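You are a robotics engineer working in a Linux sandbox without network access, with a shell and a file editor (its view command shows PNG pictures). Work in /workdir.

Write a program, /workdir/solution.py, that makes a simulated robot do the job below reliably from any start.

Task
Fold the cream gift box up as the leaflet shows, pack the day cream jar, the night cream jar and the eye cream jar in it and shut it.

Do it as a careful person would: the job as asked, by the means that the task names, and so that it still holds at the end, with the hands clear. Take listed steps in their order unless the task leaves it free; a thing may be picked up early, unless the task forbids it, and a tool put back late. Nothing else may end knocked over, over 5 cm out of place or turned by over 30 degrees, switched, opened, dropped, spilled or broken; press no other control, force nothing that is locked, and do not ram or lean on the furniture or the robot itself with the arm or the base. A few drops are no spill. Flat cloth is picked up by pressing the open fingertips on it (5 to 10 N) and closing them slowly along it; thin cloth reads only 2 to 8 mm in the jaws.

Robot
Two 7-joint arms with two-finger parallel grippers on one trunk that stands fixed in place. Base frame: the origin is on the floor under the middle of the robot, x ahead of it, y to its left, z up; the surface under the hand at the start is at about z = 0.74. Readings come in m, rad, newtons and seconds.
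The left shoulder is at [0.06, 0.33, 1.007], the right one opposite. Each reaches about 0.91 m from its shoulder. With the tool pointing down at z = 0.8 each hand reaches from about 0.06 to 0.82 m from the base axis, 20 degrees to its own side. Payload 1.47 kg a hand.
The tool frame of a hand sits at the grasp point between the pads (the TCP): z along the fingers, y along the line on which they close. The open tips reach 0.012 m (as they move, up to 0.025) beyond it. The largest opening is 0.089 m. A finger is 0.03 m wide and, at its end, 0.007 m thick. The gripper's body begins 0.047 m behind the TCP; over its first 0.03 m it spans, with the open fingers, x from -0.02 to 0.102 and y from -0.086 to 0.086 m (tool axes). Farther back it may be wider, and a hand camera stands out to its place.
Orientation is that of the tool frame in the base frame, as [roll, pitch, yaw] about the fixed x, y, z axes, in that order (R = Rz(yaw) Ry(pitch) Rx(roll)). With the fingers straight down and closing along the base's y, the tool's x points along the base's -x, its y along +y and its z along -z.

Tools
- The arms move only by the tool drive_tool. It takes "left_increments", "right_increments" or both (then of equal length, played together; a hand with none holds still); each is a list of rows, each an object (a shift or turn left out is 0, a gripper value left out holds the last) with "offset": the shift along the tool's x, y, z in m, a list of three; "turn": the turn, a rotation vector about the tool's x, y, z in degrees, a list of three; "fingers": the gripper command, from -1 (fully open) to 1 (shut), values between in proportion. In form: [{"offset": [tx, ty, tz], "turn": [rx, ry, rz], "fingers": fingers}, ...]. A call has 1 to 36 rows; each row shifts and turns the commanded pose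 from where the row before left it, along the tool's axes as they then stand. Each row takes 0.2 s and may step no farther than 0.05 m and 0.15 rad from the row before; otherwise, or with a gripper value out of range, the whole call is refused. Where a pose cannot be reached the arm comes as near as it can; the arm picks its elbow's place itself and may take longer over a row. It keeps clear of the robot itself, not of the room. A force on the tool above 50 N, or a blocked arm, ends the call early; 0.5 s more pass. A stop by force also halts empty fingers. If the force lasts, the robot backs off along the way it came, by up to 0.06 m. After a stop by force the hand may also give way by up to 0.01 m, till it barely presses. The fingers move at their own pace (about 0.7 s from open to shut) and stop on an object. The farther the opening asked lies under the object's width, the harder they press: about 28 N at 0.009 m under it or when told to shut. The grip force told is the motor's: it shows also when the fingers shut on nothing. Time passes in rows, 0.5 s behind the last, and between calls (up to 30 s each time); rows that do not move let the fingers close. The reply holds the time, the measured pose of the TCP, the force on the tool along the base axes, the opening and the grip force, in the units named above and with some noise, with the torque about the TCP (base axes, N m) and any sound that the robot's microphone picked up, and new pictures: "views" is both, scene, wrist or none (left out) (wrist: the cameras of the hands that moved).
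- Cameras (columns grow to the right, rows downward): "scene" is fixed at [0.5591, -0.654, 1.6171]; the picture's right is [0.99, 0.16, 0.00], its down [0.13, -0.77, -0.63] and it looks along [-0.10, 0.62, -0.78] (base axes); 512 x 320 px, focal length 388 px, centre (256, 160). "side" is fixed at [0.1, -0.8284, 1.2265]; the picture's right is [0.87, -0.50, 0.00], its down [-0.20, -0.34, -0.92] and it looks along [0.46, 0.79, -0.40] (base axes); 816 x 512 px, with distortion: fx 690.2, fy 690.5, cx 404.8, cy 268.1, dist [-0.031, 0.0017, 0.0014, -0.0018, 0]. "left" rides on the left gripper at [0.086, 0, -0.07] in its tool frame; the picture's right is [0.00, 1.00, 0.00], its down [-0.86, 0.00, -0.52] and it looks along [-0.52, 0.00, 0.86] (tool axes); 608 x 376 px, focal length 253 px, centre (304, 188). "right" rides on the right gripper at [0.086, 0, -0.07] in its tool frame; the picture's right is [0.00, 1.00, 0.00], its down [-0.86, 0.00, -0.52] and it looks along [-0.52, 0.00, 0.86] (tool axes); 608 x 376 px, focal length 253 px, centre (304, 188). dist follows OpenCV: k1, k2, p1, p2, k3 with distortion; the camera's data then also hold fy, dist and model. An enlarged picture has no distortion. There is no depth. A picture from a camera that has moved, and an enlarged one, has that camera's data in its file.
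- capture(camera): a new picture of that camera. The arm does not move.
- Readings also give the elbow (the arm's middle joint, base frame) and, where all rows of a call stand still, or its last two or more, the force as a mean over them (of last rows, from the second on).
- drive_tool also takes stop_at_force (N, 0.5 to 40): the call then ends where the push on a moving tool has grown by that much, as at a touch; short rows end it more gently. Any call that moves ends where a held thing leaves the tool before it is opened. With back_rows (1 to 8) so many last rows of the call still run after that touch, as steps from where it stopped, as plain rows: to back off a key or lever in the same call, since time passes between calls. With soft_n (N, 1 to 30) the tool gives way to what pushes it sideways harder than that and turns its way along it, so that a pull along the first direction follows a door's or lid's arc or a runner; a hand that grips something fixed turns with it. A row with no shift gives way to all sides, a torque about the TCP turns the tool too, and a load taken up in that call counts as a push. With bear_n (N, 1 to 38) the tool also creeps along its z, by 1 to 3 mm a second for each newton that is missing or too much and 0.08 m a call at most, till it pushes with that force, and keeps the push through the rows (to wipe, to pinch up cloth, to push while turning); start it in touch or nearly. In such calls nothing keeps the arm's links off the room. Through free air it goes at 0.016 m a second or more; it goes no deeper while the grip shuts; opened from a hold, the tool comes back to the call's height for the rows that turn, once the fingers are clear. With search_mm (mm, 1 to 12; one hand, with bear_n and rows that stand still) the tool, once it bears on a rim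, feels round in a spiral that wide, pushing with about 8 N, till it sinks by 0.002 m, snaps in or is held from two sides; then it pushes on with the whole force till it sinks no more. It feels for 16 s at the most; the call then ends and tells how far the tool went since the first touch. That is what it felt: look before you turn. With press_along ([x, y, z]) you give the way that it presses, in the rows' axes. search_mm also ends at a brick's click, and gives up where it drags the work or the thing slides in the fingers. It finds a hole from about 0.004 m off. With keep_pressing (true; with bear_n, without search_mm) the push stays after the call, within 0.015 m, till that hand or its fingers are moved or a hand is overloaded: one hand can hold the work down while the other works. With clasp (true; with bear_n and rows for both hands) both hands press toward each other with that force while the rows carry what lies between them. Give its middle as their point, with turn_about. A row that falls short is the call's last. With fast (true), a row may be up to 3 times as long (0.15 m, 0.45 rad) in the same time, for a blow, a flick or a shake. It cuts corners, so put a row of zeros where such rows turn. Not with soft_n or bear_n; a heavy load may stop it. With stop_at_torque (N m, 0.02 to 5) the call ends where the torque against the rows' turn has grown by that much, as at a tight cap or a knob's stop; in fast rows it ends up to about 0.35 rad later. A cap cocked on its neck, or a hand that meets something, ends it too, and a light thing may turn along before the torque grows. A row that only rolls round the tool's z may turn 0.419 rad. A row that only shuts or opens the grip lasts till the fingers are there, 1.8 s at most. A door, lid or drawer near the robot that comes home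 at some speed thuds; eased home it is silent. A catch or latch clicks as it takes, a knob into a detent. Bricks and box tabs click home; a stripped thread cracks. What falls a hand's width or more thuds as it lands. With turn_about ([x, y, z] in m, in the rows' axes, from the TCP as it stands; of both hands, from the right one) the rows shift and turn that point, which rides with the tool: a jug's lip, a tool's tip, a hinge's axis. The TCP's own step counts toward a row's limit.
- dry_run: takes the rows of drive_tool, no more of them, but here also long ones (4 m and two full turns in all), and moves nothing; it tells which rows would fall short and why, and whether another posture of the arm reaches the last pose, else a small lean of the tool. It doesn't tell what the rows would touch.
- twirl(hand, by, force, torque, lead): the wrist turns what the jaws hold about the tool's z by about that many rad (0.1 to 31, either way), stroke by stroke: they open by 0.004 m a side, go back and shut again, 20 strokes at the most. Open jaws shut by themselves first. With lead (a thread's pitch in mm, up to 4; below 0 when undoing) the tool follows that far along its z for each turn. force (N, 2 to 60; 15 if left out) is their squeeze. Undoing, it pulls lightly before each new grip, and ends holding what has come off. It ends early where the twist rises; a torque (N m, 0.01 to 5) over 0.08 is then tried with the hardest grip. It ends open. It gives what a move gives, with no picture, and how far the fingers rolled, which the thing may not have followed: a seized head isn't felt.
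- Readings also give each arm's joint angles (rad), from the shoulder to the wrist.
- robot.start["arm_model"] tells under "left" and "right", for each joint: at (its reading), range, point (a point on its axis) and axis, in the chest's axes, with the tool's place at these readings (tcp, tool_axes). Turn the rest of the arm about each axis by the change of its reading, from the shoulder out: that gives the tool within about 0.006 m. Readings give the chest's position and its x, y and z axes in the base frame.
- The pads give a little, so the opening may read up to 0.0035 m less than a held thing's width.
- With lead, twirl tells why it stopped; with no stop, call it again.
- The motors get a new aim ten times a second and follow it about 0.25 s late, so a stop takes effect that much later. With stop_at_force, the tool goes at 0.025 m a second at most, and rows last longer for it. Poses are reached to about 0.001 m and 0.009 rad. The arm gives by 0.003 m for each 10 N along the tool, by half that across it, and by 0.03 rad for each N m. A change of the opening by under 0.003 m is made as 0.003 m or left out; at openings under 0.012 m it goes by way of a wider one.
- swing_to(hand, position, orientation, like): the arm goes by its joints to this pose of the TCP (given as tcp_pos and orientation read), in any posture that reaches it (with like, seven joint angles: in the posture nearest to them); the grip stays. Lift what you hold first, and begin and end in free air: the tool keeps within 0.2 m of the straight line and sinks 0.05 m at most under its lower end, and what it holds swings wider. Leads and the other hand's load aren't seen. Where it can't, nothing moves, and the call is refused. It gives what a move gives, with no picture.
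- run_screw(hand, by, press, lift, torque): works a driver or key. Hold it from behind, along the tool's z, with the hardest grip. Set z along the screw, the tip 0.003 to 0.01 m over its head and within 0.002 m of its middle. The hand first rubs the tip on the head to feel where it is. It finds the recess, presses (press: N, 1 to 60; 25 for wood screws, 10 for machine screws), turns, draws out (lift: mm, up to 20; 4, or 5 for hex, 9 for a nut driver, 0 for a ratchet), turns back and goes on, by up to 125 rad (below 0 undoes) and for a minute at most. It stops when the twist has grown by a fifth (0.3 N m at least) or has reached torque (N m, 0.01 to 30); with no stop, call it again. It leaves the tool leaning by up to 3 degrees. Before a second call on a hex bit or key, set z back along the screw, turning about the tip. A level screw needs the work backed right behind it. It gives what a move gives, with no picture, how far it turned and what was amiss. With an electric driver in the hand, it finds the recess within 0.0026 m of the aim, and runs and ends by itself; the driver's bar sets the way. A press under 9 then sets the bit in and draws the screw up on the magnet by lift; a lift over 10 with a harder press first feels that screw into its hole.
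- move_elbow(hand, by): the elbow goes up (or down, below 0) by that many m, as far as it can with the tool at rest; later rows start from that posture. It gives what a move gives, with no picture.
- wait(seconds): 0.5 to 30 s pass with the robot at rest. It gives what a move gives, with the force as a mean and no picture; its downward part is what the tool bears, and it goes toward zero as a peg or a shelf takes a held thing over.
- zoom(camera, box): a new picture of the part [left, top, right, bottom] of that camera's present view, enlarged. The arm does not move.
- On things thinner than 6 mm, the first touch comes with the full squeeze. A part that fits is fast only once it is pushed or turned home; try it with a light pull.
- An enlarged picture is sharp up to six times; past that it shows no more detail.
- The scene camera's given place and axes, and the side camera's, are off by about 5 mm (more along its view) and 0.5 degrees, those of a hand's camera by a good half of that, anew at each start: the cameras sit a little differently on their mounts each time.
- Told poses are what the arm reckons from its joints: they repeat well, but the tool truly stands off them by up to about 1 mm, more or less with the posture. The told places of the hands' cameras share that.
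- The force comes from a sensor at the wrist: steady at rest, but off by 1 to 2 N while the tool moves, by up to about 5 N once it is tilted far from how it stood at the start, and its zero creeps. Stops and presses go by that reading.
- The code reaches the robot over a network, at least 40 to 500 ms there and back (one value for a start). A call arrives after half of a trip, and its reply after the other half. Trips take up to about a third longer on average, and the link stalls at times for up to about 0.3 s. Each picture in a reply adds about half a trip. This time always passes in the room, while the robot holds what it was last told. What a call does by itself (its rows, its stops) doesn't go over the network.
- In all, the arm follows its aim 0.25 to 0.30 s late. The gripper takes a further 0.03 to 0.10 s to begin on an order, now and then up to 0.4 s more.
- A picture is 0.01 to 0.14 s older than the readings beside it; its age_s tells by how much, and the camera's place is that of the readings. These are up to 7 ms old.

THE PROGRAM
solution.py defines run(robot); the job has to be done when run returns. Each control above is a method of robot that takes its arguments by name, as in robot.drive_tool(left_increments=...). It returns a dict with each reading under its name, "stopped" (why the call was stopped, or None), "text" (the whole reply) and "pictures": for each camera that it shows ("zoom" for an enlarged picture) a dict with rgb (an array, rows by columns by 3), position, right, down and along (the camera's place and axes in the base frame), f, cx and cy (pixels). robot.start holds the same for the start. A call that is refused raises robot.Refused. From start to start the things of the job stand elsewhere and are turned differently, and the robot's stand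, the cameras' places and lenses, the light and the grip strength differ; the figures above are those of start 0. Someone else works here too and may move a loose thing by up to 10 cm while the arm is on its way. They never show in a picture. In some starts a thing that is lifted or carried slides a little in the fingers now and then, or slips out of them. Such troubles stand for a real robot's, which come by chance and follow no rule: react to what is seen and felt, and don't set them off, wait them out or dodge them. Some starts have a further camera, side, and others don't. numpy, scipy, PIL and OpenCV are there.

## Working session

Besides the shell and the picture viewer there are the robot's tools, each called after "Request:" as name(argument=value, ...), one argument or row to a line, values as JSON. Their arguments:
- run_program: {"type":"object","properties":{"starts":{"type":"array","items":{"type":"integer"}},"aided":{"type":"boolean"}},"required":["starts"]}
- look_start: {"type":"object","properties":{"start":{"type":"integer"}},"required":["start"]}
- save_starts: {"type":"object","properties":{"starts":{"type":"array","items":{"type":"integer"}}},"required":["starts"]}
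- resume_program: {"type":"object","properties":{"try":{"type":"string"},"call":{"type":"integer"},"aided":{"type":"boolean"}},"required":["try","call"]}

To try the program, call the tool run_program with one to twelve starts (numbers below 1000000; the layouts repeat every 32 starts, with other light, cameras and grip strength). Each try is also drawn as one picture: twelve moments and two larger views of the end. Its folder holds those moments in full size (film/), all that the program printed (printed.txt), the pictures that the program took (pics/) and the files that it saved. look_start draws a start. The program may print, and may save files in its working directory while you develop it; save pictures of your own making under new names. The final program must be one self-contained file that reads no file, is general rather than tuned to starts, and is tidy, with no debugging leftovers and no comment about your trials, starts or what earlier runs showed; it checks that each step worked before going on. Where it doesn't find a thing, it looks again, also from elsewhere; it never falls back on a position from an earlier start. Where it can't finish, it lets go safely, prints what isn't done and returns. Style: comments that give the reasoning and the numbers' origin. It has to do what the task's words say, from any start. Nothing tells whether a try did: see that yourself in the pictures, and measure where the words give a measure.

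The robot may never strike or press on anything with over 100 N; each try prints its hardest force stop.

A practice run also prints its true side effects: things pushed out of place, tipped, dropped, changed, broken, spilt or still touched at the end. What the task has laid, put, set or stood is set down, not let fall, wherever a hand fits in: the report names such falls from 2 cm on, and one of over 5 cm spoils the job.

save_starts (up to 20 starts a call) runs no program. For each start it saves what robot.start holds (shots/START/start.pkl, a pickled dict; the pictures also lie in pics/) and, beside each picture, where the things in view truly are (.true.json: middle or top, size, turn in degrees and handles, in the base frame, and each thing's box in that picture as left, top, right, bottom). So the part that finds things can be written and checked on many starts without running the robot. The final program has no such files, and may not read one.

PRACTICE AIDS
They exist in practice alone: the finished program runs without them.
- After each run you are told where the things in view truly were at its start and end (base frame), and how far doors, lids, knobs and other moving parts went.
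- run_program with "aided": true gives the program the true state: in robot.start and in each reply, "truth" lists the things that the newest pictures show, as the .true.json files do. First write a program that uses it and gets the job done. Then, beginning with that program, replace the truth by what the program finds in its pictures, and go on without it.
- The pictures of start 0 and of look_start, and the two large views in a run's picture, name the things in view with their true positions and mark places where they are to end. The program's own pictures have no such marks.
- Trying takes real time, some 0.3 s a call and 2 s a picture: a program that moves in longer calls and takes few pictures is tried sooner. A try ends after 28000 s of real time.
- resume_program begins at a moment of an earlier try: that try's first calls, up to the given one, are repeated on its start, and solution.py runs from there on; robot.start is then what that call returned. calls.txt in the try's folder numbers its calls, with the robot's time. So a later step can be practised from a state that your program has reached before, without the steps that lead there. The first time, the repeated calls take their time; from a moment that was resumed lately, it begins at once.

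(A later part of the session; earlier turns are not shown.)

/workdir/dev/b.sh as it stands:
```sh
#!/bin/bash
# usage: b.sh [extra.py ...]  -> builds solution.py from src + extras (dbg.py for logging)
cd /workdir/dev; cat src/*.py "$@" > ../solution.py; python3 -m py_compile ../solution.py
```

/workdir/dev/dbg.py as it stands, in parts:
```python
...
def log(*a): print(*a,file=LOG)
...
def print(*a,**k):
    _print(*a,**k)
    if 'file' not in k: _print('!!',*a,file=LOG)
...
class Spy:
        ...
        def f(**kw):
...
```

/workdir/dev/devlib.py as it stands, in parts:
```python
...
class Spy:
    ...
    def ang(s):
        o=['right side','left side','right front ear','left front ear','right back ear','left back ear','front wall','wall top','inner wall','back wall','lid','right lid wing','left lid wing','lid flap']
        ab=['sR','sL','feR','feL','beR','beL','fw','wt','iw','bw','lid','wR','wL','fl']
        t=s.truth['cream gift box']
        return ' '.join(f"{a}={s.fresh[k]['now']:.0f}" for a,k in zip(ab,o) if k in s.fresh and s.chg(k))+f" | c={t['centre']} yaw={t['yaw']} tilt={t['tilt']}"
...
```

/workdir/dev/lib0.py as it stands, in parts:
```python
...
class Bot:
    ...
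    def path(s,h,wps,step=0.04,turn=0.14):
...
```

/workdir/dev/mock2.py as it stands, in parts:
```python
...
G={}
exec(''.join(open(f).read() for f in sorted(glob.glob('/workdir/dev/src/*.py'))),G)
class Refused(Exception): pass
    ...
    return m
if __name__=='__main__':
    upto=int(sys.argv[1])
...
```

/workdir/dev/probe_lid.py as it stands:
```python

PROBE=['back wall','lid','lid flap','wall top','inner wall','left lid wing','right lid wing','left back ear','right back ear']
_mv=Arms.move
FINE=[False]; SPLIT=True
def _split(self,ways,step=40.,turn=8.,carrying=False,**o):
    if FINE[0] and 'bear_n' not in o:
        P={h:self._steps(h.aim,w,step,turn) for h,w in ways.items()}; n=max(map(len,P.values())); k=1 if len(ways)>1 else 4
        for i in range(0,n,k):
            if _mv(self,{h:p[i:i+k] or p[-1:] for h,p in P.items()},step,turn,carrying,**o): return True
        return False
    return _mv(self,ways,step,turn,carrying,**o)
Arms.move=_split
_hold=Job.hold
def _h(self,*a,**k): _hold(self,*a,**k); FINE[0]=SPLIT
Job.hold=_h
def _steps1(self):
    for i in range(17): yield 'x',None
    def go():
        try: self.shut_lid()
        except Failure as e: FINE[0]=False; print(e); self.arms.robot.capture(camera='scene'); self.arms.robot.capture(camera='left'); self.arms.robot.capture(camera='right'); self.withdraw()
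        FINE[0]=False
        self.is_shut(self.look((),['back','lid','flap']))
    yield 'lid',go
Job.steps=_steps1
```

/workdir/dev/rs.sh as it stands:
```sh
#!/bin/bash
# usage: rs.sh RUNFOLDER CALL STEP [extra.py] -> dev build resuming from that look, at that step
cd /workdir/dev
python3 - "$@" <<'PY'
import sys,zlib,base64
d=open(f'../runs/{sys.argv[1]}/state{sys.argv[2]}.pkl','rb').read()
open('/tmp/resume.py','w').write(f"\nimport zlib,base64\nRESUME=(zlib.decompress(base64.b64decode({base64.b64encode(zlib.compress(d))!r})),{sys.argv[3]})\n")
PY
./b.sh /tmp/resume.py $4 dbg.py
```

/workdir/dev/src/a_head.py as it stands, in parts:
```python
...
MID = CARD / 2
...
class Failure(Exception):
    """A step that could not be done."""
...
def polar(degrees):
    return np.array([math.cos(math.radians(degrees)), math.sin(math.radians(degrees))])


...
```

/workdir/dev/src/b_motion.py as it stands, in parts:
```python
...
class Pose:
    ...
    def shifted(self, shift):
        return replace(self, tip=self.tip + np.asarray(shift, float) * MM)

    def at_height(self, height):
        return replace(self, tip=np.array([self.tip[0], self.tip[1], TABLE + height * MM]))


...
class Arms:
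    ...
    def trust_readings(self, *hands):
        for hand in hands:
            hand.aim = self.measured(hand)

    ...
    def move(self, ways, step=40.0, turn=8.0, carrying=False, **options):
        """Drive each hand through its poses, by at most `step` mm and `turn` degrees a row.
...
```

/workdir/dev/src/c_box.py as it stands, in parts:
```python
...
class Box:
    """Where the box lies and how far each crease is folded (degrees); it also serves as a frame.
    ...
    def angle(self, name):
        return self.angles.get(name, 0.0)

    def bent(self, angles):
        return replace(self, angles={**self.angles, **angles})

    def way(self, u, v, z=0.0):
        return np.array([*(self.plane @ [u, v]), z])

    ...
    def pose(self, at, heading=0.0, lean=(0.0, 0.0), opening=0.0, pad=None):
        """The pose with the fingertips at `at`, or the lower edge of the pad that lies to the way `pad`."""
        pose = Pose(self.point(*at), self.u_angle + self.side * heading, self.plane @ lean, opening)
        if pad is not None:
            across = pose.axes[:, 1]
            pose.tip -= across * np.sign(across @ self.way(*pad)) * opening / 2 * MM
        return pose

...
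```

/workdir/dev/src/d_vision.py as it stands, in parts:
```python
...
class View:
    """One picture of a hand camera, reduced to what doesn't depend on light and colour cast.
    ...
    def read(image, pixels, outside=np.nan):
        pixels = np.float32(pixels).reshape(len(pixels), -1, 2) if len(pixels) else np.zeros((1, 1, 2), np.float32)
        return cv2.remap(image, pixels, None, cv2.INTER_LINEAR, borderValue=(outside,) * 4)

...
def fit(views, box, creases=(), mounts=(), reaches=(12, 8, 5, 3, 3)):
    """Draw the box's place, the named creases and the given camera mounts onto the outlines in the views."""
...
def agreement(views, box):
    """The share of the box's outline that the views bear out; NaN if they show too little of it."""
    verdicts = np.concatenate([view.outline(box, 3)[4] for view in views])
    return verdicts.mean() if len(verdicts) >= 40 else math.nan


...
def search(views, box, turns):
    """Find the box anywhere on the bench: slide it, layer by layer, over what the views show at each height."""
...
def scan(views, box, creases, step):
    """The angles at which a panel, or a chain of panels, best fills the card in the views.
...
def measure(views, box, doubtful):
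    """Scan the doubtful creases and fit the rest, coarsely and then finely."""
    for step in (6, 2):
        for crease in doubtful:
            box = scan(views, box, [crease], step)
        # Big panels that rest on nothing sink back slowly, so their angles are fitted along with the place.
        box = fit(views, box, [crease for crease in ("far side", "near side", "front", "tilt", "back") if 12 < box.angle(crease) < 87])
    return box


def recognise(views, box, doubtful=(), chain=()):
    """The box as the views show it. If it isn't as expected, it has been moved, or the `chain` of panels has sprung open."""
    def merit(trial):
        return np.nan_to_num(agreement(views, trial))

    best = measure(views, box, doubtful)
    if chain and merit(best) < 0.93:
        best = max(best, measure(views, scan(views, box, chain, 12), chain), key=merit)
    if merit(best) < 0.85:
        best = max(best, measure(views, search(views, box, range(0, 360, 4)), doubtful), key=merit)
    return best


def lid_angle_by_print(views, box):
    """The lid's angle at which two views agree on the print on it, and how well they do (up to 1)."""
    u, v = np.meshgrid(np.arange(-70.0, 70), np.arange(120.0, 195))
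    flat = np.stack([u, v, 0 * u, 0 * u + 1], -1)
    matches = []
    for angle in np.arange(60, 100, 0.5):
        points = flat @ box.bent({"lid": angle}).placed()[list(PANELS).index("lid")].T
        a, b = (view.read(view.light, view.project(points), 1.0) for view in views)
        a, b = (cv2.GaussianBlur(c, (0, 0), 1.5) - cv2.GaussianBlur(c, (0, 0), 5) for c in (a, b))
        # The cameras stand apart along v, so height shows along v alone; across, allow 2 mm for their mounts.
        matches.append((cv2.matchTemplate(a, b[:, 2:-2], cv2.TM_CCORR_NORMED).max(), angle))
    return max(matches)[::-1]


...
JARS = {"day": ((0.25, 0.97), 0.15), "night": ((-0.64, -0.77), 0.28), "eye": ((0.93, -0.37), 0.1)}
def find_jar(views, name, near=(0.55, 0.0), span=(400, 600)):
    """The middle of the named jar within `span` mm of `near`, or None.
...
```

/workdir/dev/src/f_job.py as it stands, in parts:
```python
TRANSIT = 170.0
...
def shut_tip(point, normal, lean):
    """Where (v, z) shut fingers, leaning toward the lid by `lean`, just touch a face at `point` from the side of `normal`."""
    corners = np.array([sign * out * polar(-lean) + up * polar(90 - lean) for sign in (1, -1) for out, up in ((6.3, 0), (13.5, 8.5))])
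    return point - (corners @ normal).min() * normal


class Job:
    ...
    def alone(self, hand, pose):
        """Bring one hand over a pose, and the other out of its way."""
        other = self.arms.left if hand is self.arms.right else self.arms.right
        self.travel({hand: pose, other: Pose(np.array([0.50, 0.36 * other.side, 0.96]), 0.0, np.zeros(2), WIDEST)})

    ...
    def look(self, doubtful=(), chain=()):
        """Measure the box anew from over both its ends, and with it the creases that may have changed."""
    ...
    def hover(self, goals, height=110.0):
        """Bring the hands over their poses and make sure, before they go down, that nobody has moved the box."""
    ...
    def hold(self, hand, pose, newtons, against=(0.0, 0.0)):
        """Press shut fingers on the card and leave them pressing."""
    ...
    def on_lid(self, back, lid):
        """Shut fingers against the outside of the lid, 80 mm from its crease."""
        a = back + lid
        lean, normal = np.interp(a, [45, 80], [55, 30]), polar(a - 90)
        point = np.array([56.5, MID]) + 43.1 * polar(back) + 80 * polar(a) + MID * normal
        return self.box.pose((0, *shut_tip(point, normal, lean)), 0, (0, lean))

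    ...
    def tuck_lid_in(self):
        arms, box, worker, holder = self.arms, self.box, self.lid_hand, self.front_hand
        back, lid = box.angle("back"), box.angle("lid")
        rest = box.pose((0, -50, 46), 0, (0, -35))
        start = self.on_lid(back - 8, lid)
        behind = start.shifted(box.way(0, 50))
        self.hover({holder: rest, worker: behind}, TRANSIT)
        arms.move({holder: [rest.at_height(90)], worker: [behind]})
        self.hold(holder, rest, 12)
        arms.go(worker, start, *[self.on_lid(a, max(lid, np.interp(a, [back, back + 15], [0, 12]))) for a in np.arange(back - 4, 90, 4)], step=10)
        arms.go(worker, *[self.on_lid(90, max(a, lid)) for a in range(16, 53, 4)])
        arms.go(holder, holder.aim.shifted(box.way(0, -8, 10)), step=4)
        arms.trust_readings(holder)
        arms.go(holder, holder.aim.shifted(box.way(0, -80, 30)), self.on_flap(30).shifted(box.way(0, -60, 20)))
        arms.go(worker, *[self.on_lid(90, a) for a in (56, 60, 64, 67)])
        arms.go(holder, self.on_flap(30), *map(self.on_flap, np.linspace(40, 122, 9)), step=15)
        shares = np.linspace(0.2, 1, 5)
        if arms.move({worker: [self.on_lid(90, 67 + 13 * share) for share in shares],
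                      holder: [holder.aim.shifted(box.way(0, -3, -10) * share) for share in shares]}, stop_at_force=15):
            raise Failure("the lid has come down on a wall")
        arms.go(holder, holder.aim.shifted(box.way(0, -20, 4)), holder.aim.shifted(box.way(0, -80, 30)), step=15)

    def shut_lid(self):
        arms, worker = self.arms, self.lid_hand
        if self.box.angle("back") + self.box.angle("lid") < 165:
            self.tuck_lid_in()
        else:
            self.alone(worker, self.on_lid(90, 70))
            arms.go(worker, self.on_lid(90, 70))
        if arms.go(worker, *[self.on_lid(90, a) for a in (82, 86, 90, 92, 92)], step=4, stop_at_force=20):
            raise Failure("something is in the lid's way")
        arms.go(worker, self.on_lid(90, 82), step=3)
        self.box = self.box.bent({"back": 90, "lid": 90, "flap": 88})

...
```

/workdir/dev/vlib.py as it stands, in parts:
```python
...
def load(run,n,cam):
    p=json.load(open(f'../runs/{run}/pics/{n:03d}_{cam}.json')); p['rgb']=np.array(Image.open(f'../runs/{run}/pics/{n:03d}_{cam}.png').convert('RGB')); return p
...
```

```bash
cd /workdir/runs; cat 042_start7/log.txt | grep -v "box \[[^]]*\]$" | sed 's/ w0//g; s/  */ /g' | cut -c1-210 | tail -40
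```

```text
== 17 lid
 p[697] l=-0 lf=72 wt=86 iw=93 llw=90 rlw=91 box [1.1 0.8] | l [ -0.3 215.5 60.7] F[-0. -0. -0.] | r [ 0.1 -50.1 89.2] F[-0. 0. -1.]
 p[698] l=-0 lf=72 wt=86 iw=93 lbe=87 rbe=85 box [1.1 0.8] | l [ -0.3 215.6 60.6] F[-0. -0. -0.] | r [ 0.4 -49.2 48.9] F[-1. 1. 2.]
 p[699] l=-0 lf=72 wt=86 iw=93 lbe=87 rbe=85 box [1.1 0.8] | l [ -0.4 215.6 60.7] F[-0. -0. -0.] | r [ 0.5 -49.6 47.7] F[-1. 2. 12.]
 p[700] l=-0 lf=72 wt=86 iw=93 llw=90 rlw=91 box [1.1 0.8] | l [ -0.2 175.5 60.6] F[-0. 0. -0.] | r [ 0.5 -49.7 47.7] F[-1. 2. 12.]
 p[701] l=-0 lf=72 wt=86 iw=93 llw=90 rlw=91 box [1.1 0.8] | l [ -0.5 151. 81.4] F[-0. -0. -0.] | r [ 0.5 -49.8 47.7] F[-1. 2. 12.]
 p[702] l=1 lf=72 wt=86 iw=93 llw=90 rlw=91 box [1.1 0.8] | l [ -0. 131.7 99.9] F[-0. 0. -0.] | r [ 0.7 -50.2 47.4] F[-1. 2. 12.]
 p[703] l=2 lf=72 wt=86 iw=93 llw=90 rlw=91 box [1.1 0.8] | l [ -0.5 111.2 112.8] F[-0. 0. -0.] | r [ 0.7 -50.8 47.4] F[-1. 1. 12.]
 p[704] l=3 lf=72 wt=86 iw=93 llw=90 rlw=91 box [1.1 0.8] | r [ 0.7 -51. 47.7] F[-1. 0. 12.]
 p[705] bw=90 l=6 lf=72 wt=86 iw=93 llw=90 rlw=91 box [2.1 0.8] | r [ 0.8 -51.3 47.7] F[-1. -0. 13.]
 p[706] bw=91 l=24 lf=72 wt=86 iw=93 llw=90 rlw=91 box [2.1 0.8] | l [ -0.8 23.9 118.5] F[1. 2. 1.] | r [ 1. -52.1 47.6] F[-1. -1. 12.]
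 p[707] bw=91 l=41 lf=72 wt=86 iw=93 llw=90 rlw=91 box [2.1 0.8] | l [ -1.8 3.6 105. ] F[-1. 1. 1.] | r [ 1. -52.3 47.6] F[-1. -1. 13.]
 p[708] bw=91 l=50 lf=72 wt=86 iw=93 llw=90 rlw=91 box [ 2.1 -0.2] | l [-1. -4.8 97. ] F[0. 2. 1.] | r [ 1.1 -52. 47.7] F[-1. -0. 12.]
 p[709] bw=91 l=49 lf=72 wt=86 iw=93 llw=90 rlw=91 box [ 1.1 -3.2] | l [-1.2 -4.9 96.6] F[-1. 1. 1.] | r [ -3.1 -59.4 49.9] F[-0. 0. -1.]
 p[710] bw=91 l=49 lf=72 wt=86 iw=93 llw=90 rlw=91 lbe=90 rbe=90 box [ 1.1 -4.2] | l [-1. -4.8 96.6] F[-0. 1. 1.] | r [ -1.6 -134.1 91.4] F[-0. 0. -1.]
 p[711] bw=91 l=49 lf=72 wt=86 iw=93 llw=90 rlw=91 lbe=90 rbe=90 box [ 1.1 -4.2] | l [-1. -4.8 96.7] F[-0. 1. 1.] | r [ 0.7 -121.6 114.3] F[-1. 0. -1.]
 p[712] bw=91 l=64 lf=72 wt=86 iw=93 llw=90 rlw=91 lbe=90 box [ 1.1 -4.2] | l [ -1.2 -16.2 79.2] F[-1. 1. 2.] | r [ 0.5 -121.4 114.2] F[-0. 0. -1.]
 p[713] bw=91 l=64 lf=72 wt=86 iw=93 llw=90 rlw=91 lbe=90 box [ 1.1 -4.2] | l [ -1.2 -15.9 78.7] F[ 0. -0. 2.] | r [ 0.1 -73.8 98.1] F[-0. 0. -1.]
 p[714] bw=91 l=64 lf=72 wt=86 iw=93 llw=90 rlw=91 lbe=90 box [ 1.1 -4.2] | l [ -1.2 -15.9 78.7] F[-0. 0. 2.] | r [ 0.5 -59.5 78.7] F[-1. 0. -1.]
 p[715] bw=87 l=69 lf=90 wt=86 iw=93 llw=90 rlw=91 lbe=89 box [ 1.1 -0.2] | l [ -1. -15.7 78.6] F[-0. 1. 1.] | r [ 0.3 -46.8 66.1] F[-1. -2. -0.]
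 p[716] bw=86 l=71 lf=103 wt=86 iw=93 llw=90 rlw=91 lbe=89 box [1.1 0.8] | l [ -0.9 -15.5 79. ] F[-0. 2. 2.] | r [ 0.8 -41.6 65. ] F[-1. -3. -1.]
 p[717] bw=86 l=73 lf=104 wt=86 iw=93 llw=90 rlw=91 lbe=89 box [1.1 0.8] | l [ -0.8 -16.9 76.7] F[-0. 3. 3.] | r [ 0.5 -41.8 62.2] F[-0. -3. -2.]
 p[718] bw=86 l=75 lf=104 wt=86 iw=93 llw=90 rlw=91 lbe=89 box [1.1 0.8] | l [ -0.8 -17.9 73.6] F[-0. 3. 4.] | r [ 0.5 -42.3 59.2] F[-1. -4. -3.]
 p[719] bw=86 l=77 lf=104 wt=86 iw=93 llw=90 rlw=91 lbe=89 box [1.1 0.8] | l [ -0.8 -19.1 70.8] F[-1. 3. 4.] | r [ 0.6 -43.1 57.7] F[ 0. -3. -3.]
 p[720] bw=86 l=79 lf=103 wt=86 iw=93 llw=90 rlw=91 lbe=89 box [1.1 0.8] | l [ -0.9 -19.9 67.7] F[-1. 3. 4.] | r [ 0.2 -44. 55.6] F[ 0. -3. -3.]
 p[721] bw=86 l=82 lf=100 wt=86 iw=93 llw=90 rlw=91 box [2.1 0.8] | l [ -0.3 -20.8 64.9] F[-0. 3. 4.] | r [ 0.5 -44.3 53.2] F[-1. -3. -3.]
 p[722] bw=86 l=83 lf=92 wt=86 iw=93 llw=90 rlw=91 box [1.1 0.8] | l [ -0.8 -22. 62.9] F[-0. 0. 2.] | r [ -0.2 -86. 68.8] F[-1. 0. -1.]
 p[723] bw=86 l=83 lf=92 wt=86 iw=93 llw=90 rlw=91 box [1.1 0.8] | l [ -0.8 -21.9 62.9] F[-1. 0. 2.] | r [ 0.6 -122.4 83.9] F[-0. 0. -1.]
 p[724] bw=87 l=90 lf=89 wt=86 iw=93 llw=90 rlw=90 box [1.1 0.8] | l [ -0.7 -23.6 53.1] F[ 0. -1. 2.] | r [ 0.3 -122.1 83.7] F[-0. 0. -1.]
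 p[725] bw=87 l=93 lf=86 wt=86 iw=93 llw=90 rlw=90 box [1.1 0.8] | l [ -0.6 -23.8 47.8] F[-0. -0. 3.] | r [ 0.4 -122.1 83.7] F[-0. 0. -1.]
 p[726] bw=87 l=93 lf=86 wt=86 iw=93 llw=90 rlw=90 box [1.1 0.8] | l [ -1.1 -22.9 57.3] F[-0. -0. -0.] | r [ 0.4 -122.1 83.7] F[-0. 0. -1.]
 p[727] bw=87 l=93 lf=86 wt=86 iw=93 llw=90 rlw=90 box [1.1 0.8] | l [ -0.6 -22.1 59.8] F[-0. -0. -0.] | r [ 0.4 -122.1 83.7] F[-0. 0. -1.]
[732] t=1242 look at [521.3 -39.6] 90.4 agree 1.00 err [-1.1 0.5] 0.2 front=89(92) rim=86(82) inner=93(97) back=87(90) lid=93(90) flap=86(88) fs=89(89) ffe=90(90) fbe=89(86) fw=90(94) nfe=90(90)
 shut? True (np.float64(91.5), np.float32(0.9374427))
!! The box is folded, packed and shut.
```

```bash
cd /workdir/dev; sed -i 's/SPLIT=True/SPLIT=False/' probe_lid.py; ./rs.sh 036_start7 689 17 probe_lid.py
```

```text
(no output)
```

Request:
resume_program(
  try="036_start7",
  call=687,
  aided=true,
)

```text
start 7: the program ran to its end; ended at 1227 s after 45 calls; force stops 0; side effects: none; picture: runs/043_start7/film.png
truly, at the start (base frame, m): cream gift box middle [0.562, -0.123, 0.741], turned -82.0 degrees; day cream jar middle [0.553, 0.148, 0.752], turned 99.0 degrees; cream gift box inside top [0.563, -0.123, 0.743], turned -82.0 degrees; night cream jar middle [0.769, -0.343, 0.752], turned -16.0 degrees; eye cream jar middle [0.555, -0.32, 0.752], turned -147.0 degrees; cream gift box right front ear middle [0.497, -0.245, 0.741], turned to -0.0 degrees (shut 90.0, open 0.0); cream gift box inner wall middle [0.435, -0.14, 0.741], turned to -0.0 degrees (shut 90.0, open 0.0); cream gift box wall top middle [0.459, -0.136, 0.741], turned to -0.0 degrees (shut 90.0, open 0.0); cream gift box front wall middle [0.484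, -0.133, 0.741], turned to -0.0 degrees (shut 90.0, open 0.0); cream gift box left front ear middle [0.467, -0.021, 0.741], turned to -0.0 degrees (shut 90.0, open 0.0); cream gift box right side middle [0.577, -0.235, 0.741], turned to 0.0 degrees (shut 90.0, open 0.0); cream gift box left side middle [0.547, -0.011, 0.741], turned to 0.0 degrees (shut 90.0, open 0.0); cream gift box right back ear middle [0.653, -0.225, 0.741], turned to 0.0 degrees (shut 90.0, open 0.0); cream gift box left back ear middle [0.624, -0.001, 0.741], turned to 0.0 degrees (shut 90.0, open 0.0); cream gift box back wall middle [0.639, -0.113, 0.741], turned to -0.0 degrees (shut 90.0, open 0.0)
truly, at the end (base frame, m): cream gift box middle [0.522, -0.037, 0.741], turned 0.0 degrees; day cream jar middle [0.467, -0.036, 0.755], turned 99.0 degrees; cream gift box inside top [0.522, -0.036, 0.743], turned 0.0 degrees; night cream jar middle [0.522, -0.037, 0.755], turned -16.0 degrees; eye cream jar middle [0.575, -0.035, 0.755], turned -147.0 degrees; cream gift box wall top middle [0.522, -0.091, 0.785], turned to 85.7 degrees (shut 90.0, open 0.0); cream gift box lid flap middle [0.522, -0.083, 0.772], turned to 88.6 degrees (shut 90.0, open 0.0); cream gift box front wall middle [0.522, -0.094, 0.763], turned to 89.3 degrees (shut 90.0, open 0.0); cream gift box inner wall middle [0.522, -0.087, 0.764], turned to 93.3 degrees (shut 90.0, open 0.0); cream gift box right front ear middle [0.587, -0.091, 0.763], turned to 89.5 degrees (shut 90.0, open 0.0); cream gift box lid middle [0.522, -0.03, 0.787], turned to 90.3 degrees (shut 90.0, open 0.0); cream gift box back wall middle [0.521, 0.02, 0.763], turned to 86.8 degrees (shut 90.0, open 0.0); cream gift box right back ear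 middle [0.589, 0.016, 0.763], turned to 89.3 degrees (shut 90.0, open 0.0); cream gift box right lid wing middle [0.609, -0.033, 0.772], turned to 90.6 degrees (shut 90.0, open 0.0); cream gift box right side middle [0.614, -0.037, 0.763], turned to 89.1 degrees (shut 90.0, open 0.0); cream gift box left back ear middle [0.454, 0.016, 0.763], turned to 89.3 degrees (shut 90.0, open 0.0)
truly, parts that move: cream gift box right front ear turns from 90 (shut) to 0 (open) degrees: -0 at the start, -0 to 89.5 on the way, 89.5 at the end; cream gift box inner wall turns from 90 (shut) to 0 (open) degrees: -0 at the start, -0 to 93.3 on the way, 93.3 at the end; cream gift box wall top turns from 90 (shut) to 0 (open) degrees: -0 at the start, -0 to 85.7 on the way, 85.7 at the end; cream gift box front wall turns from 90 (shut) to 0 (open) degrees: -0 at the start, -0 to 89.3 on the way, 89.3 at the end; cream gift box left front ear turns from 90 (shut) to 0 (open) degrees: -0 at the start, -0 to -0 on the way, -0 at the end; cream gift box right side turns from 90 (shut) to 0 (open) degrees: 0 at the start, 0 to 89.1 on the way, 89.1 at the end; cream gift box left side turns from 90 (shut) to 0 (open) degrees: 0 at the start, 0 to 89.1 on the way, 89.1 at the end; cream gift box right back ear turns from 90 (shut) to 0 (open) degrees: 0 at the start, 0 to 90 on the way, 89.3 at the end
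The box is folded, packed and shut.
```

```bash
cd /workdir/runs; cat 043_start7/log.txt | grep -v "box \[[^]]*\]$" | sed 's/ w0//g; s/  */ /g' | cut -c1-210 | tail -18
```

```text
== 17 lid
 p[697] l=-0 lf=72 wt=86 iw=93 llw=90 rlw=91 lbe=87 box [1.1 0.8] | l [ -0.4 215.6 60. ] F[-0. -0. -0.] | r [ 0.4 -49.7 90.1] F[-0. 0. -0.]
 p[698] l=-0 lf=72 wt=86 iw=93 llw=90 lbe=87 rbe=85 box [1.1 0.8] | l [ -0.8 215.1 60.1] F[ 0. -0. -0.] | r [ 0.3 -49.6 49.2] F[-1. 1. 0.]
 p[699] bw=45 l=-0 lf=72 wt=86 iw=93 lbe=87 rbe=85 box [1.1 1.8] | l [ -1.2 214.9 60.4] F[ 0. -0. -0.] | r [ 1.2 -50. 47.7] F[-0. 2. 13.]
 p[700] bw=90 l=6 lf=72 wt=86 iw=93 llw=90 rlw=91 box [2.1 0.8] | r [ 1.2 -51.7 47.8] F[-1. -0. 12.]
 p[701] bw=91 l=50 lf=72 wt=86 iw=93 llw=90 rlw=91 lbe=90 box [2.1 0.8] | l [-0.2 -5.5 97.2] F[-0. 2. 1.] | r [ 1.3 -52.3 47.6] F[-1. -1. 12.]
 p[702] bw=91 l=49 lf=72 wt=86 iw=93 llw=90 rlw=91 lbe=90 box [ 1.1 -2.2] | l [ 0.2 -5.3 97.5] F[-1. 1. 1.] | r [ -2.6 -60.1 49.4] F[-0. 0. -1.]
 p[703] bw=91 l=49 lf=72 wt=86 iw=93 llw=90 rlw=91 lbe=90 rbe=90 box [ 1.1 -3.2] | l [ 0.2 -5.4 97.4] F[-0. 1. 1.] | r [ 0.5 -120.4 115.1] F[-0. 0. -1.]
 p[704] bw=91 l=64 lf=72 wt=86 iw=93 llw=90 rlw=91 lbe=90 rbe=90 box [ 1.1 -3.2] | l [ -0.2 -16.4 79.5] F[-0. 1. 1.] | r [ 0.5 -120.7 114.8] F[-0. 0. -1.]
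 p[705] bw=87 l=70 lf=101 wt=86 iw=93 llw=90 rlw=91 lbe=89 rbe=89 box [1.1 3.8] | l [ 0. -15.5 79.2] F[0. 2. 2.] | r [ 0.1 -40.3 64. ] F[-1. -3. -1.]
 p[706] bw=87 l=81 lf=97 wt=86 iw=93 llw=90 rlw=91 lbe=89 box [1.1 3.8] | l [ 0.1 -20.9 65. ] F[-1. 3. 4.] | r [ 0.1 -43.2 52.9] F[-1. -3. -3.]
 p[707] bw=88 l=82 lf=94 wt=86 iw=93 llw=90 rlw=91 lbe=89 box [1.1 3.8] | l [ -0.4 -21.7 63.5] F[-0. 0. 1.] | r [ -0.2 -122.1 84.7] F[-1. 0. -1.]
 p[708] bw=88 l=92 lf=88 wt=86 iw=93 llw=90 rlw=91 box [1.1 3.8] | l [ 0.1 -24.2 47.9] F[0. 0. 2.] | r [ -0.3 -121.6 84.4] F[-0. 1. -1.]
 p[709] bw=87 l=90 lf=89 wt=86 iw=93 llw=90 rlw=91 lbe=89 box [1.1 3.8] | l [ -0.4 -22.3 60.5] F[-0. -0. -0.] | r [ -0.3 -121.6 84.3] F[-1. 0. -1.]
[714] t=1226 look at [520.5 -37.4] 90.5 agree 1.00 err [-1.1 -0. ] 0.1 front=89(92) rim=86(82) inner=93(97) back=87(90) lid=90(90) flap=89(88) fs=89(89) ffe=90(90) fbe=89(86) fw=91(94) nbe=89(90)
 shut? True (np.float64(87.5), np.float32(0.9461426))
!! The box is folded, packed and shut.
```

```bash
cd /workdir/dev; cat > probe_lid2.py <<'EOF'

def on_lid(self, back, lid, r=80):
    a = back + lid
    lean, normal = np.interp(a, [45, 80], [55, 30]), polar(a - 90)
    point = np.array([56.5, MID]) + 43.1 * polar(back) + r * polar(a) + MID * normal
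    return self.box.pose((0, *shut_tip(point, normal, lean)), 0, (0, lean))
def on_flap(self, flap, r=25):
    normal = polar(64 + flap)
    point = np.array([56.5, MID + 43.1]) + 103.1 * polar(154) + r * polar(154 + flap) + MID * normal
    return self.box.pose((0, *shut_tip(point, normal, -55)), 0, (0, -55))
def trial(self,R,F,top,lid0,full=False):
    global PROBE
    log('--',R,F,top,lid0)
    arms, box, worker, holder = self.arms, self.box, self.lid_hand, self.front_hand
    back, lid = box.angle("back"), box.angle("lid")
    rest = box.pose((0, -50, 46), 0, (0, -35))
    start = self.on_lid(back - 8, lid)
    behind = start.shifted(box.way(0, 50))
    self.hover({holder: rest, worker: behind}, TRANSIT)
    arms.move({holder: [rest.at_height(90)], worker: [behind]})
    self.hold(holder, rest, 12)
    arms.go(worker, start, *[self.on_lid(a, max(lid, np.interp(a, [back, back + 15], [0, 12]))) for a in np.arange(back - 4, 90, 4)], step=10)
    arms.go(worker, *[on_lid(self, 90, max(a, lid), np.interp(a,[28,48],[80,R])) for a in range(16, 53, 4)])
    PROBE=['back wall','lid','lid flap']
    arms.go(holder, holder.aim.shifted(box.way(0, -8, 10)), step=4)
    arms.trust_readings(holder)
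    arms.go(holder, holder.aim.shifted(box.way(0, -80, 30)), on_flap(self,30,F).shifted(box.way(0, -60, 20)))
    arms.go(worker, *[on_lid(self, 90, a, R) for a in np.linspace(56,lid0,4)])
    arms.go(holder, on_flap(self,30,F), *[on_flap(self,a,F) for a in np.linspace(40, top, 9)], step=15)
    PROBE=None
    arms.go(holder, holder.aim.shifted(box.way(0, -20, 4)), holder.aim.shifted(box.way(0, -80, 30)), step=15)
    arms.go(worker, *[on_lid(self, 90, a, np.interp(a,[28,48],[80,R])) for a in (50,40,30,20)], step=15)
    arms.go(worker, worker.aim.shifted(box.way(0,60,40)))
    self.look((),['back','lid','flap'])
def _steps1(self):
    for i in range(17): yield 'x',None
    def go():
        for v in [(45,25,122,67),(80,25,122,67),(35,25,122,67),(45,29,122,67),(55,29,122,67),(45,29,126,68)]:
            trial(self,*v)
    yield 'lid',go
Job.steps=_steps1
EOF
./rs.sh 036_start7 689 17 probe_lid2.py
```

```text
(no output)
```

Request:
resume_program(
  try="036_start7",
  call=687,
  aided=true,
)

```text
start 7: the program ran to its end; ended at 1231 s after 33 calls; force stops 0; side effects: none; picture: runs/044_start7/film.png
truly, at the start (base frame, m): cream gift box middle [0.562, -0.123, 0.741], turned -82.0 degrees; day cream jar middle [0.553, 0.148, 0.752], turned 99.0 degrees; cream gift box inside top [0.563, -0.123, 0.743], turned -82.0 degrees; night cream jar middle [0.769, -0.343, 0.752], turned -16.0 degrees; eye cream jar middle [0.555, -0.32, 0.752], turned -147.0 degrees; cream gift box right front ear middle [0.497, -0.245, 0.741], turned to -0.0 degrees (shut 90.0, open 0.0); cream gift box inner wall middle [0.435, -0.14, 0.741], turned to -0.0 degrees (shut 90.0, open 0.0); cream gift box wall top middle [0.459, -0.136, 0.741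], turned to -0.0 degrees (shut 90.0, open 0.0); cream gift box front wall middle [0.484, -0.133, 0.741], turned to -0.0 degrees (shut 90.0, open 0.0); cream gift box left front ear middle [0.467, -0.021, 0.741], turned to -0.0 degrees (shut 90.0, open 0.0); cream gift box right side middle [0.577, -0.235, 0.741], turned to 0.0 degrees (shut 90.0, open 0.0); cream gift box left side middle [0.547, -0.011, 0.741], turned to 0.0 degrees (shut 90.0, open 0.0); cream gift box right back ear middle [0.653, -0.225, 0.741], turned to 0.0 degrees (shut 90.0, open 0.0); cream gift box left back ear middle [0.624, -0.001, 0.741], turned to 0.0 degrees (shut 90.0, open 0.0); cream gift box back wall middle [0.639, -0.113, 0.741], turned to -0.0 degrees (shut 90.0, open 0.0)
truly, at the end (base frame, m): cream gift box middle [0.523, -0.072, 0.741], turned 0.0 degrees; day cream jar middle [0.469, -0.071, 0.755], turned 99.0 degrees; cream gift box inside top [0.523, -0.071, 0.743], turned 0.0 degrees; night cream jar middle [0.523, -0.071, 0.755], turned -16.0 degrees; eye cream jar middle [0.577, -0.069, 0.755], turned -147.0 degrees; cream gift box lid flap middle [0.523, 0.002, 0.884], turned to 71.9 degrees (shut 90.0, open 0.0); cream gift box lid middle [0.523, 0.015, 0.826], turned to 35.6 degrees (shut 90.0, open 0.0); cream gift box wall top middle [0.523, -0.126, 0.785], turned to 85.7 degrees (shut 90.0, open 0.0); cream gift box left lid wing middle [0.436, -0.001, 0.83], turned to 90.0 degrees (shut 90.0, open 0.0); cream gift box right lid wing middle [0.61, 0.0, 0.83], turned to 90.6 degrees (shut 90.0, open 0.0); cream gift box front wall middle [0.523, -0.129, 0.763], turned to 89.3 degrees (shut 90.0, open 0.0); cream gift box inner wall middle [0.523, -0.122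, 0.764], turned to 93.3 degrees (shut 90.0, open 0.0); cream gift box right front ear middle [0.588, -0.126, 0.764], turned to 89.5 degrees (shut 90.0, open 0.0); cream gift box left side middle [0.431, -0.073, 0.763], turned to 88.9 degrees (shut 90.0, open 0.0); cream gift box back wall middle [0.523, -0.002, 0.758], turned to 50.7 degrees (shut 90.0, open 0.0); cream gift box right side middle [0.615, -0.072, 0.763], turned to 88.8 degrees (shut 90.0, open 0.0)
truly, parts that move: cream gift box right front ear turns from 90 (shut) to 0 (open) degrees: -0 at the start, -0 to 89.5 on the way, 89.5 at the end; cream gift box inner wall turns from 90 (shut) to 0 (open) degrees: -0 at the start, -0 to 93.3 on the way, 93.3 at the end; cream gift box wall top turns from 90 (shut) to 0 (open) degrees: -0 at the start, -0 to 85.7 on the way, 85.7 at the end; cream gift box front wall turns from 90 (shut) to 0 (open) degrees: -0 at the start, -0 to 89.3 on the way, 89.3 at the end; cream gift box left front ear turns from 90 (shut) to 0 (open) degrees: -0 at the start, -0 to -0 on the way, -0 at the end; cream gift box right side turns from 90 (shut) to 0 (open) degrees: 0 at the start, 0 to 88.9 on the way, 88.8 at the end; cream gift box left side turns from 90 (shut) to 0 (open) degrees: 0 at the start, 0 to 88.9 on the way, 88.9 at the end; cream gift box right back ear turns from 90 (shut) to 0 (open) degrees: 0 at the start, 0 to 90.1 on the way, 85.8 at the end
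Stopped, because the box isn't to be seen in the shape it should have. Not done: lid.
```

```bash
cd /workdir/runs; cat 044_start7/log.txt | sed 's/ w0//g; s/  */ /g' | cut -c1-150 | awk '/^--/{n=0} {n++} n!=2'
```

```text
== 17 lid
-- 45 25 122 67
 p[703] bw=91 l=50 lf=72 box [1.1 0.8] | l [ 0.2 23. 75.3] F[-1. 1. 2.] | r [ 0.7 -120.5 114.5] F[-0. 0. -2.]
 p[704] bw=91 l=63 lf=72 box [ 2.1 -0.2] | l [ 1. 15.8 66. ] F[-0. 1. 3.] | r [ 0. -121. 114.7] F[-1. 0. -1.]
 p[705] bw=88 l=68 lf=112 box [ 2.1 -0.2] | l [ 0.8 17.5 64.8] F[0. 2. 2.] | r [ 0.3 -40.1 64.1] F[-1. -3. -0.]
 [707] moved cream gift box [0.523, -0.041, 0.741] [0.523, -0.072, 0.741] 0.0 0
 [707] moved day cream jar [0.468, -0.039, 0.755] [0.469, -0.071, 0.755] 99.0 0
 [707] moved night cream jar [0.523, -0.04, 0.755] [0.523, -0.071, 0.755] -16.0 0
 [707] moved eye cream jar [0.576, -0.039, 0.755] [0.577, -0.069, 0.755] -147.0 0
!! Stopped, because the box isn't to be seen in the shape it should have. Not done: lid.
```

```bash
cd /workdir/dev; python3 - <<'EOF'
p='src/f_job.py'; s=open(p).read()
def rep(a,b,n=1):
    global s
    assert s.count(a)==n,(a,s.count(a))
    s=s.replace(a,b)
rep('''        """Shut fingers against the outside of the lid, 80 mm from its crease."""
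        a = back + lid
''','''        """Shut fingers against the outside of the lid, mostly 80 mm from its crease.

        While the flap is tucked in they are at 45 mm: the lid then bears on them nearly twice as hard,
        which keeps the box from sliding away from the other hand.
        """
        a, r = back + lid, np.interp(lid, [28, 48, 80, 90], [80, 45, 45, 80])
''')
rep('43.1 * polar(back) + 80 * polar(a)','43.1 * polar(back) + r * polar(a)')
rep('''        arms.go(holder, holder.aim.shifted(box.way(0, -8, 10)), step=4)
''','''        self.box = box.bent({"back": 51, "lid": 38})  # where it springs back to, should the rest fail
        arms.go(holder, holder.aim.shifted(box.way(0, -8, 10)), step=4)
''')
rep('np.linspace(40, 122, 9)','np.linspace(40, 120, 9)')
rep('''            self.alone(worker, self.on_lid(90, 70))
            arms.go(worker, self.on_lid(90, 70))
        if arms.go(worker, *[self.on_lid(90, a) for a in (82, 86, 90, 92, 92)], step=4, stop_at_force=20):
            raise Failure("something is in the lid's way")
        arms.go(worker, self.on_lid(90, 82), step=3)
''','''            self.alone(worker, self.on_lid(90, 84))
            arms.go(worker, self.on_lid(90, 84).at_height(90))
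        if arms.go(worker, *[self.on_lid(90, a) for a in (82, 86, 90, 92, 92)], step=5, stop_at_force=20):
            raise Failure("something is in the lid's way")
        arms.go(worker, worker.aim.shifted([0, 0, 14]), step=3)
''')
open(p,'w').write(s)
p='src/d_vision.py'; s=open(p).read()
a=s.index('    best = measure(views, box, doubtful)'); b=s.index('def lid_angle_by_print')
s=s[:a]+'''    def measured_from(start):
        found = measure(views, start, doubtful)
        if chain and merit(found) < 0.93:
            found = max(found, measure(views, scan(views, start, chain, 12), chain), key=merit)
        return found

    best = measured_from(box)
    if merit(best) < 0.85:
        best = max(best, measured_from(search(views, box, range(0, 360, 4))), key=merit)
    return best


'''+s[b:]
rep('''        box = fit(views, box, [crease for crease in ("far side", "near side", "front", "tilt", "back") if 12 < box.angle(crease) < 87])''',
'''        big = ("far side", "near side", "front", "tilt", "back", "lid")
        box = fit(views, box, [crease for crease in big if 12 < box.angle(crease) < 87])''')
open(p,'w').write(s)
EOF
cat > vt10.py <<'EOF'
import glob,json,pickle,time,sys
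from PIL import Image
exec(''.join(open(f).read() for f in sorted(glob.glob('/workdir/dev/src/*.py'))))
np.set_printoptions(precision=1,suppress=True)
def pics(run): return sorted(glob.glob(f'/workdir/runs/{run}/pics/*.png'),key=lambda s:int(s.split('/')[-1].split('_')[0]))
def pic(f):
    d=json.load(open(f[:-4]+'.json')); d['rgb']=np.array(Image.open(f).convert('RGB')); return d
def state(run,n): return pickle.load(open(f'/workdir/runs/{run}/state{n}.pkl','rb'))
def views(fs,S): return [View(pic(f),S['mounts'][0 if 'left' in f else 1].copy()) for f in fs]
if __name__=='__main__':
    S=state('036_start7',689); b0=Box(**S['box'])
    P=pics('036_start7')
    for fs,c in [(pics('044_start7')[-4:-2],(.521,-.041)),(pics('044_start7')[-2:],(.521,-.041)),(P[-2:],(.521,-.0255)),(P[-6:-4],(.521,-.03)),(P[-10:-8],(.521,-.035))]:
        V=views(fs,S)
        for ang in({},{'back':51,'lid':38},{'back':90,'lid':90,'flap':88}):
            t=time.time(); b=recognise(V,replace(b0,centre=np.array(c)).bent(ang),(),['back','lid','flap'])
            print(fs[0][-22:],ang.get('back'),b.centre*1000,[round(b.angle(k)) for k in('back','lid','flap')],f'{agreement(V,b):.2f} {time.time()-t:.1f}s')
EOF
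python3 vt10.py
```

```text
art7/pics/773_left.png None [521.8 -73. ] [48, 47, 28] 0.87 11.7s
art7/pics/773_left.png 51 [521.7 -73.6] [48, 38, 68] 0.99 0.6s
art7/pics/773_left.png 90 [522.  -73.8] [70, 12, 102] 0.74 8.4s
art7/pics/778_left.png None [522.1 -73.5] [49, 37, 72] 1.00 10.6s
art7/pics/778_left.png 51 [522.1 -73.5] [49, 37, 68] 1.00 0.3s
art7/pics/778_left.png 90 [522.1 -72.7] [90, 90, 88] 0.60 4.9s
art7/pics/844_left.png None [521.4 -19.6] [47, 47, 58] 0.99 3.4s
art7/pics/844_left.png 51 [521.4 -19.6] [47, 47, 68] 1.00 0.6s
art7/pics/844_left.png 90 [521.4 -19.6] [47, 47, 58] 0.99 3.4s
art7/pics/819_left.png None [520.9 -25.3] [47, 46, 56] 0.99 3.6s
art7/pics/819_left.png 51 [520.9 -25.3] [47, 46, 68] 1.00 0.6s
art7/pics/819_left.png 90 [520.9 -25.3] [47, 46, 56] 0.99 3.4s
art7/pics/794_left.png None [521.4 -30. ] [47, 45, 54] 0.99 3.3s
art7/pics/794_left.png 51 [521.4 -29.9] [47, 45, 68] 1.00 0.5s
art7/pics/794_left.png 90 [521.4 -30. ] [47, 45, 54] 0.99 3.4s
```

```bash
cd /workdir/dev; cat > vt11.py <<'EOF'
from vt10 import *
import re,os
for run in sorted(os.path.basename(d) for d in glob.glob('/workdir/runs/03[046]_start*')):
    L=open(f'/workdir/runs/{run}/log.txt').read().split('\n'); calls=[l.split() for l in open(f'/workdir/runs/{run}/calls.txt')]
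    caps=[int(c[0]) for c in calls if c and c[-1]=='capture']; P=[p for p in pics(run) if not p.split('/')[-1].startswith('000')]
    if len(P)!=len(caps): print(run,'mismatch',len(P),len(caps)); continue
    at=dict(zip(caps,P)); step=0; out=[]
    for l in L:
        if l.startswith('== '): step=int(l.split()[1])
        if ' look at' in l and step in(14,15,16):
            n=int(re.search(r'\[(\d+)',l)[1]); S=state(run,n); b=Box(**S['box']); V=views([at[n-1],at[n]],S)
            r=''
            for name in list(JARS)[:step-13]:
                f=[find_jar([v],name,b.centre,(120,120)) for v in V]; r+=name[0]+''.join('-' if x is None else '+' for x in f)
            out.append(r)
    print(run,out)
EOF
python3 vt11.py
```

```text
030_start12 ['d++', 'd++n++', 'd++n++e++']
030_start13 ['d++', 'd++n++', 'd++n++e++']
030_start29 ['d++', 'd++n++', 'd++n++e++']
030_start3 ['d++', 'd++n++', 'd++n++e++']
034_start37 ['d++', 'd++n++', 'd++n++e++']
034_start41 ['d++', 'd++n++', 'd++n++e++']
034_start46 ['d++', 'd++n++', 'd++n++e++']
034_start50 ['d++', 'd++n++', 'd++n++e++']
034_start58 ['d++', 'd++n++', 'd++n++e++']
034_start64 ['d++', 'd++n++', 'd++n++e++']
036_start1 ['d++', 'd++n++', 'd++n++', 'd++n++', 'd++n++e++']
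036_start2 []
036_start4 ['d++', 'd++n--', 'd++n--', 'd++n--', 'd++n--', 'd++n--e--', 'd++n--e++']
036_start7 ['d++', 'd++n--', 'd++n--', 'd++n++', 'd++n++e++']
```

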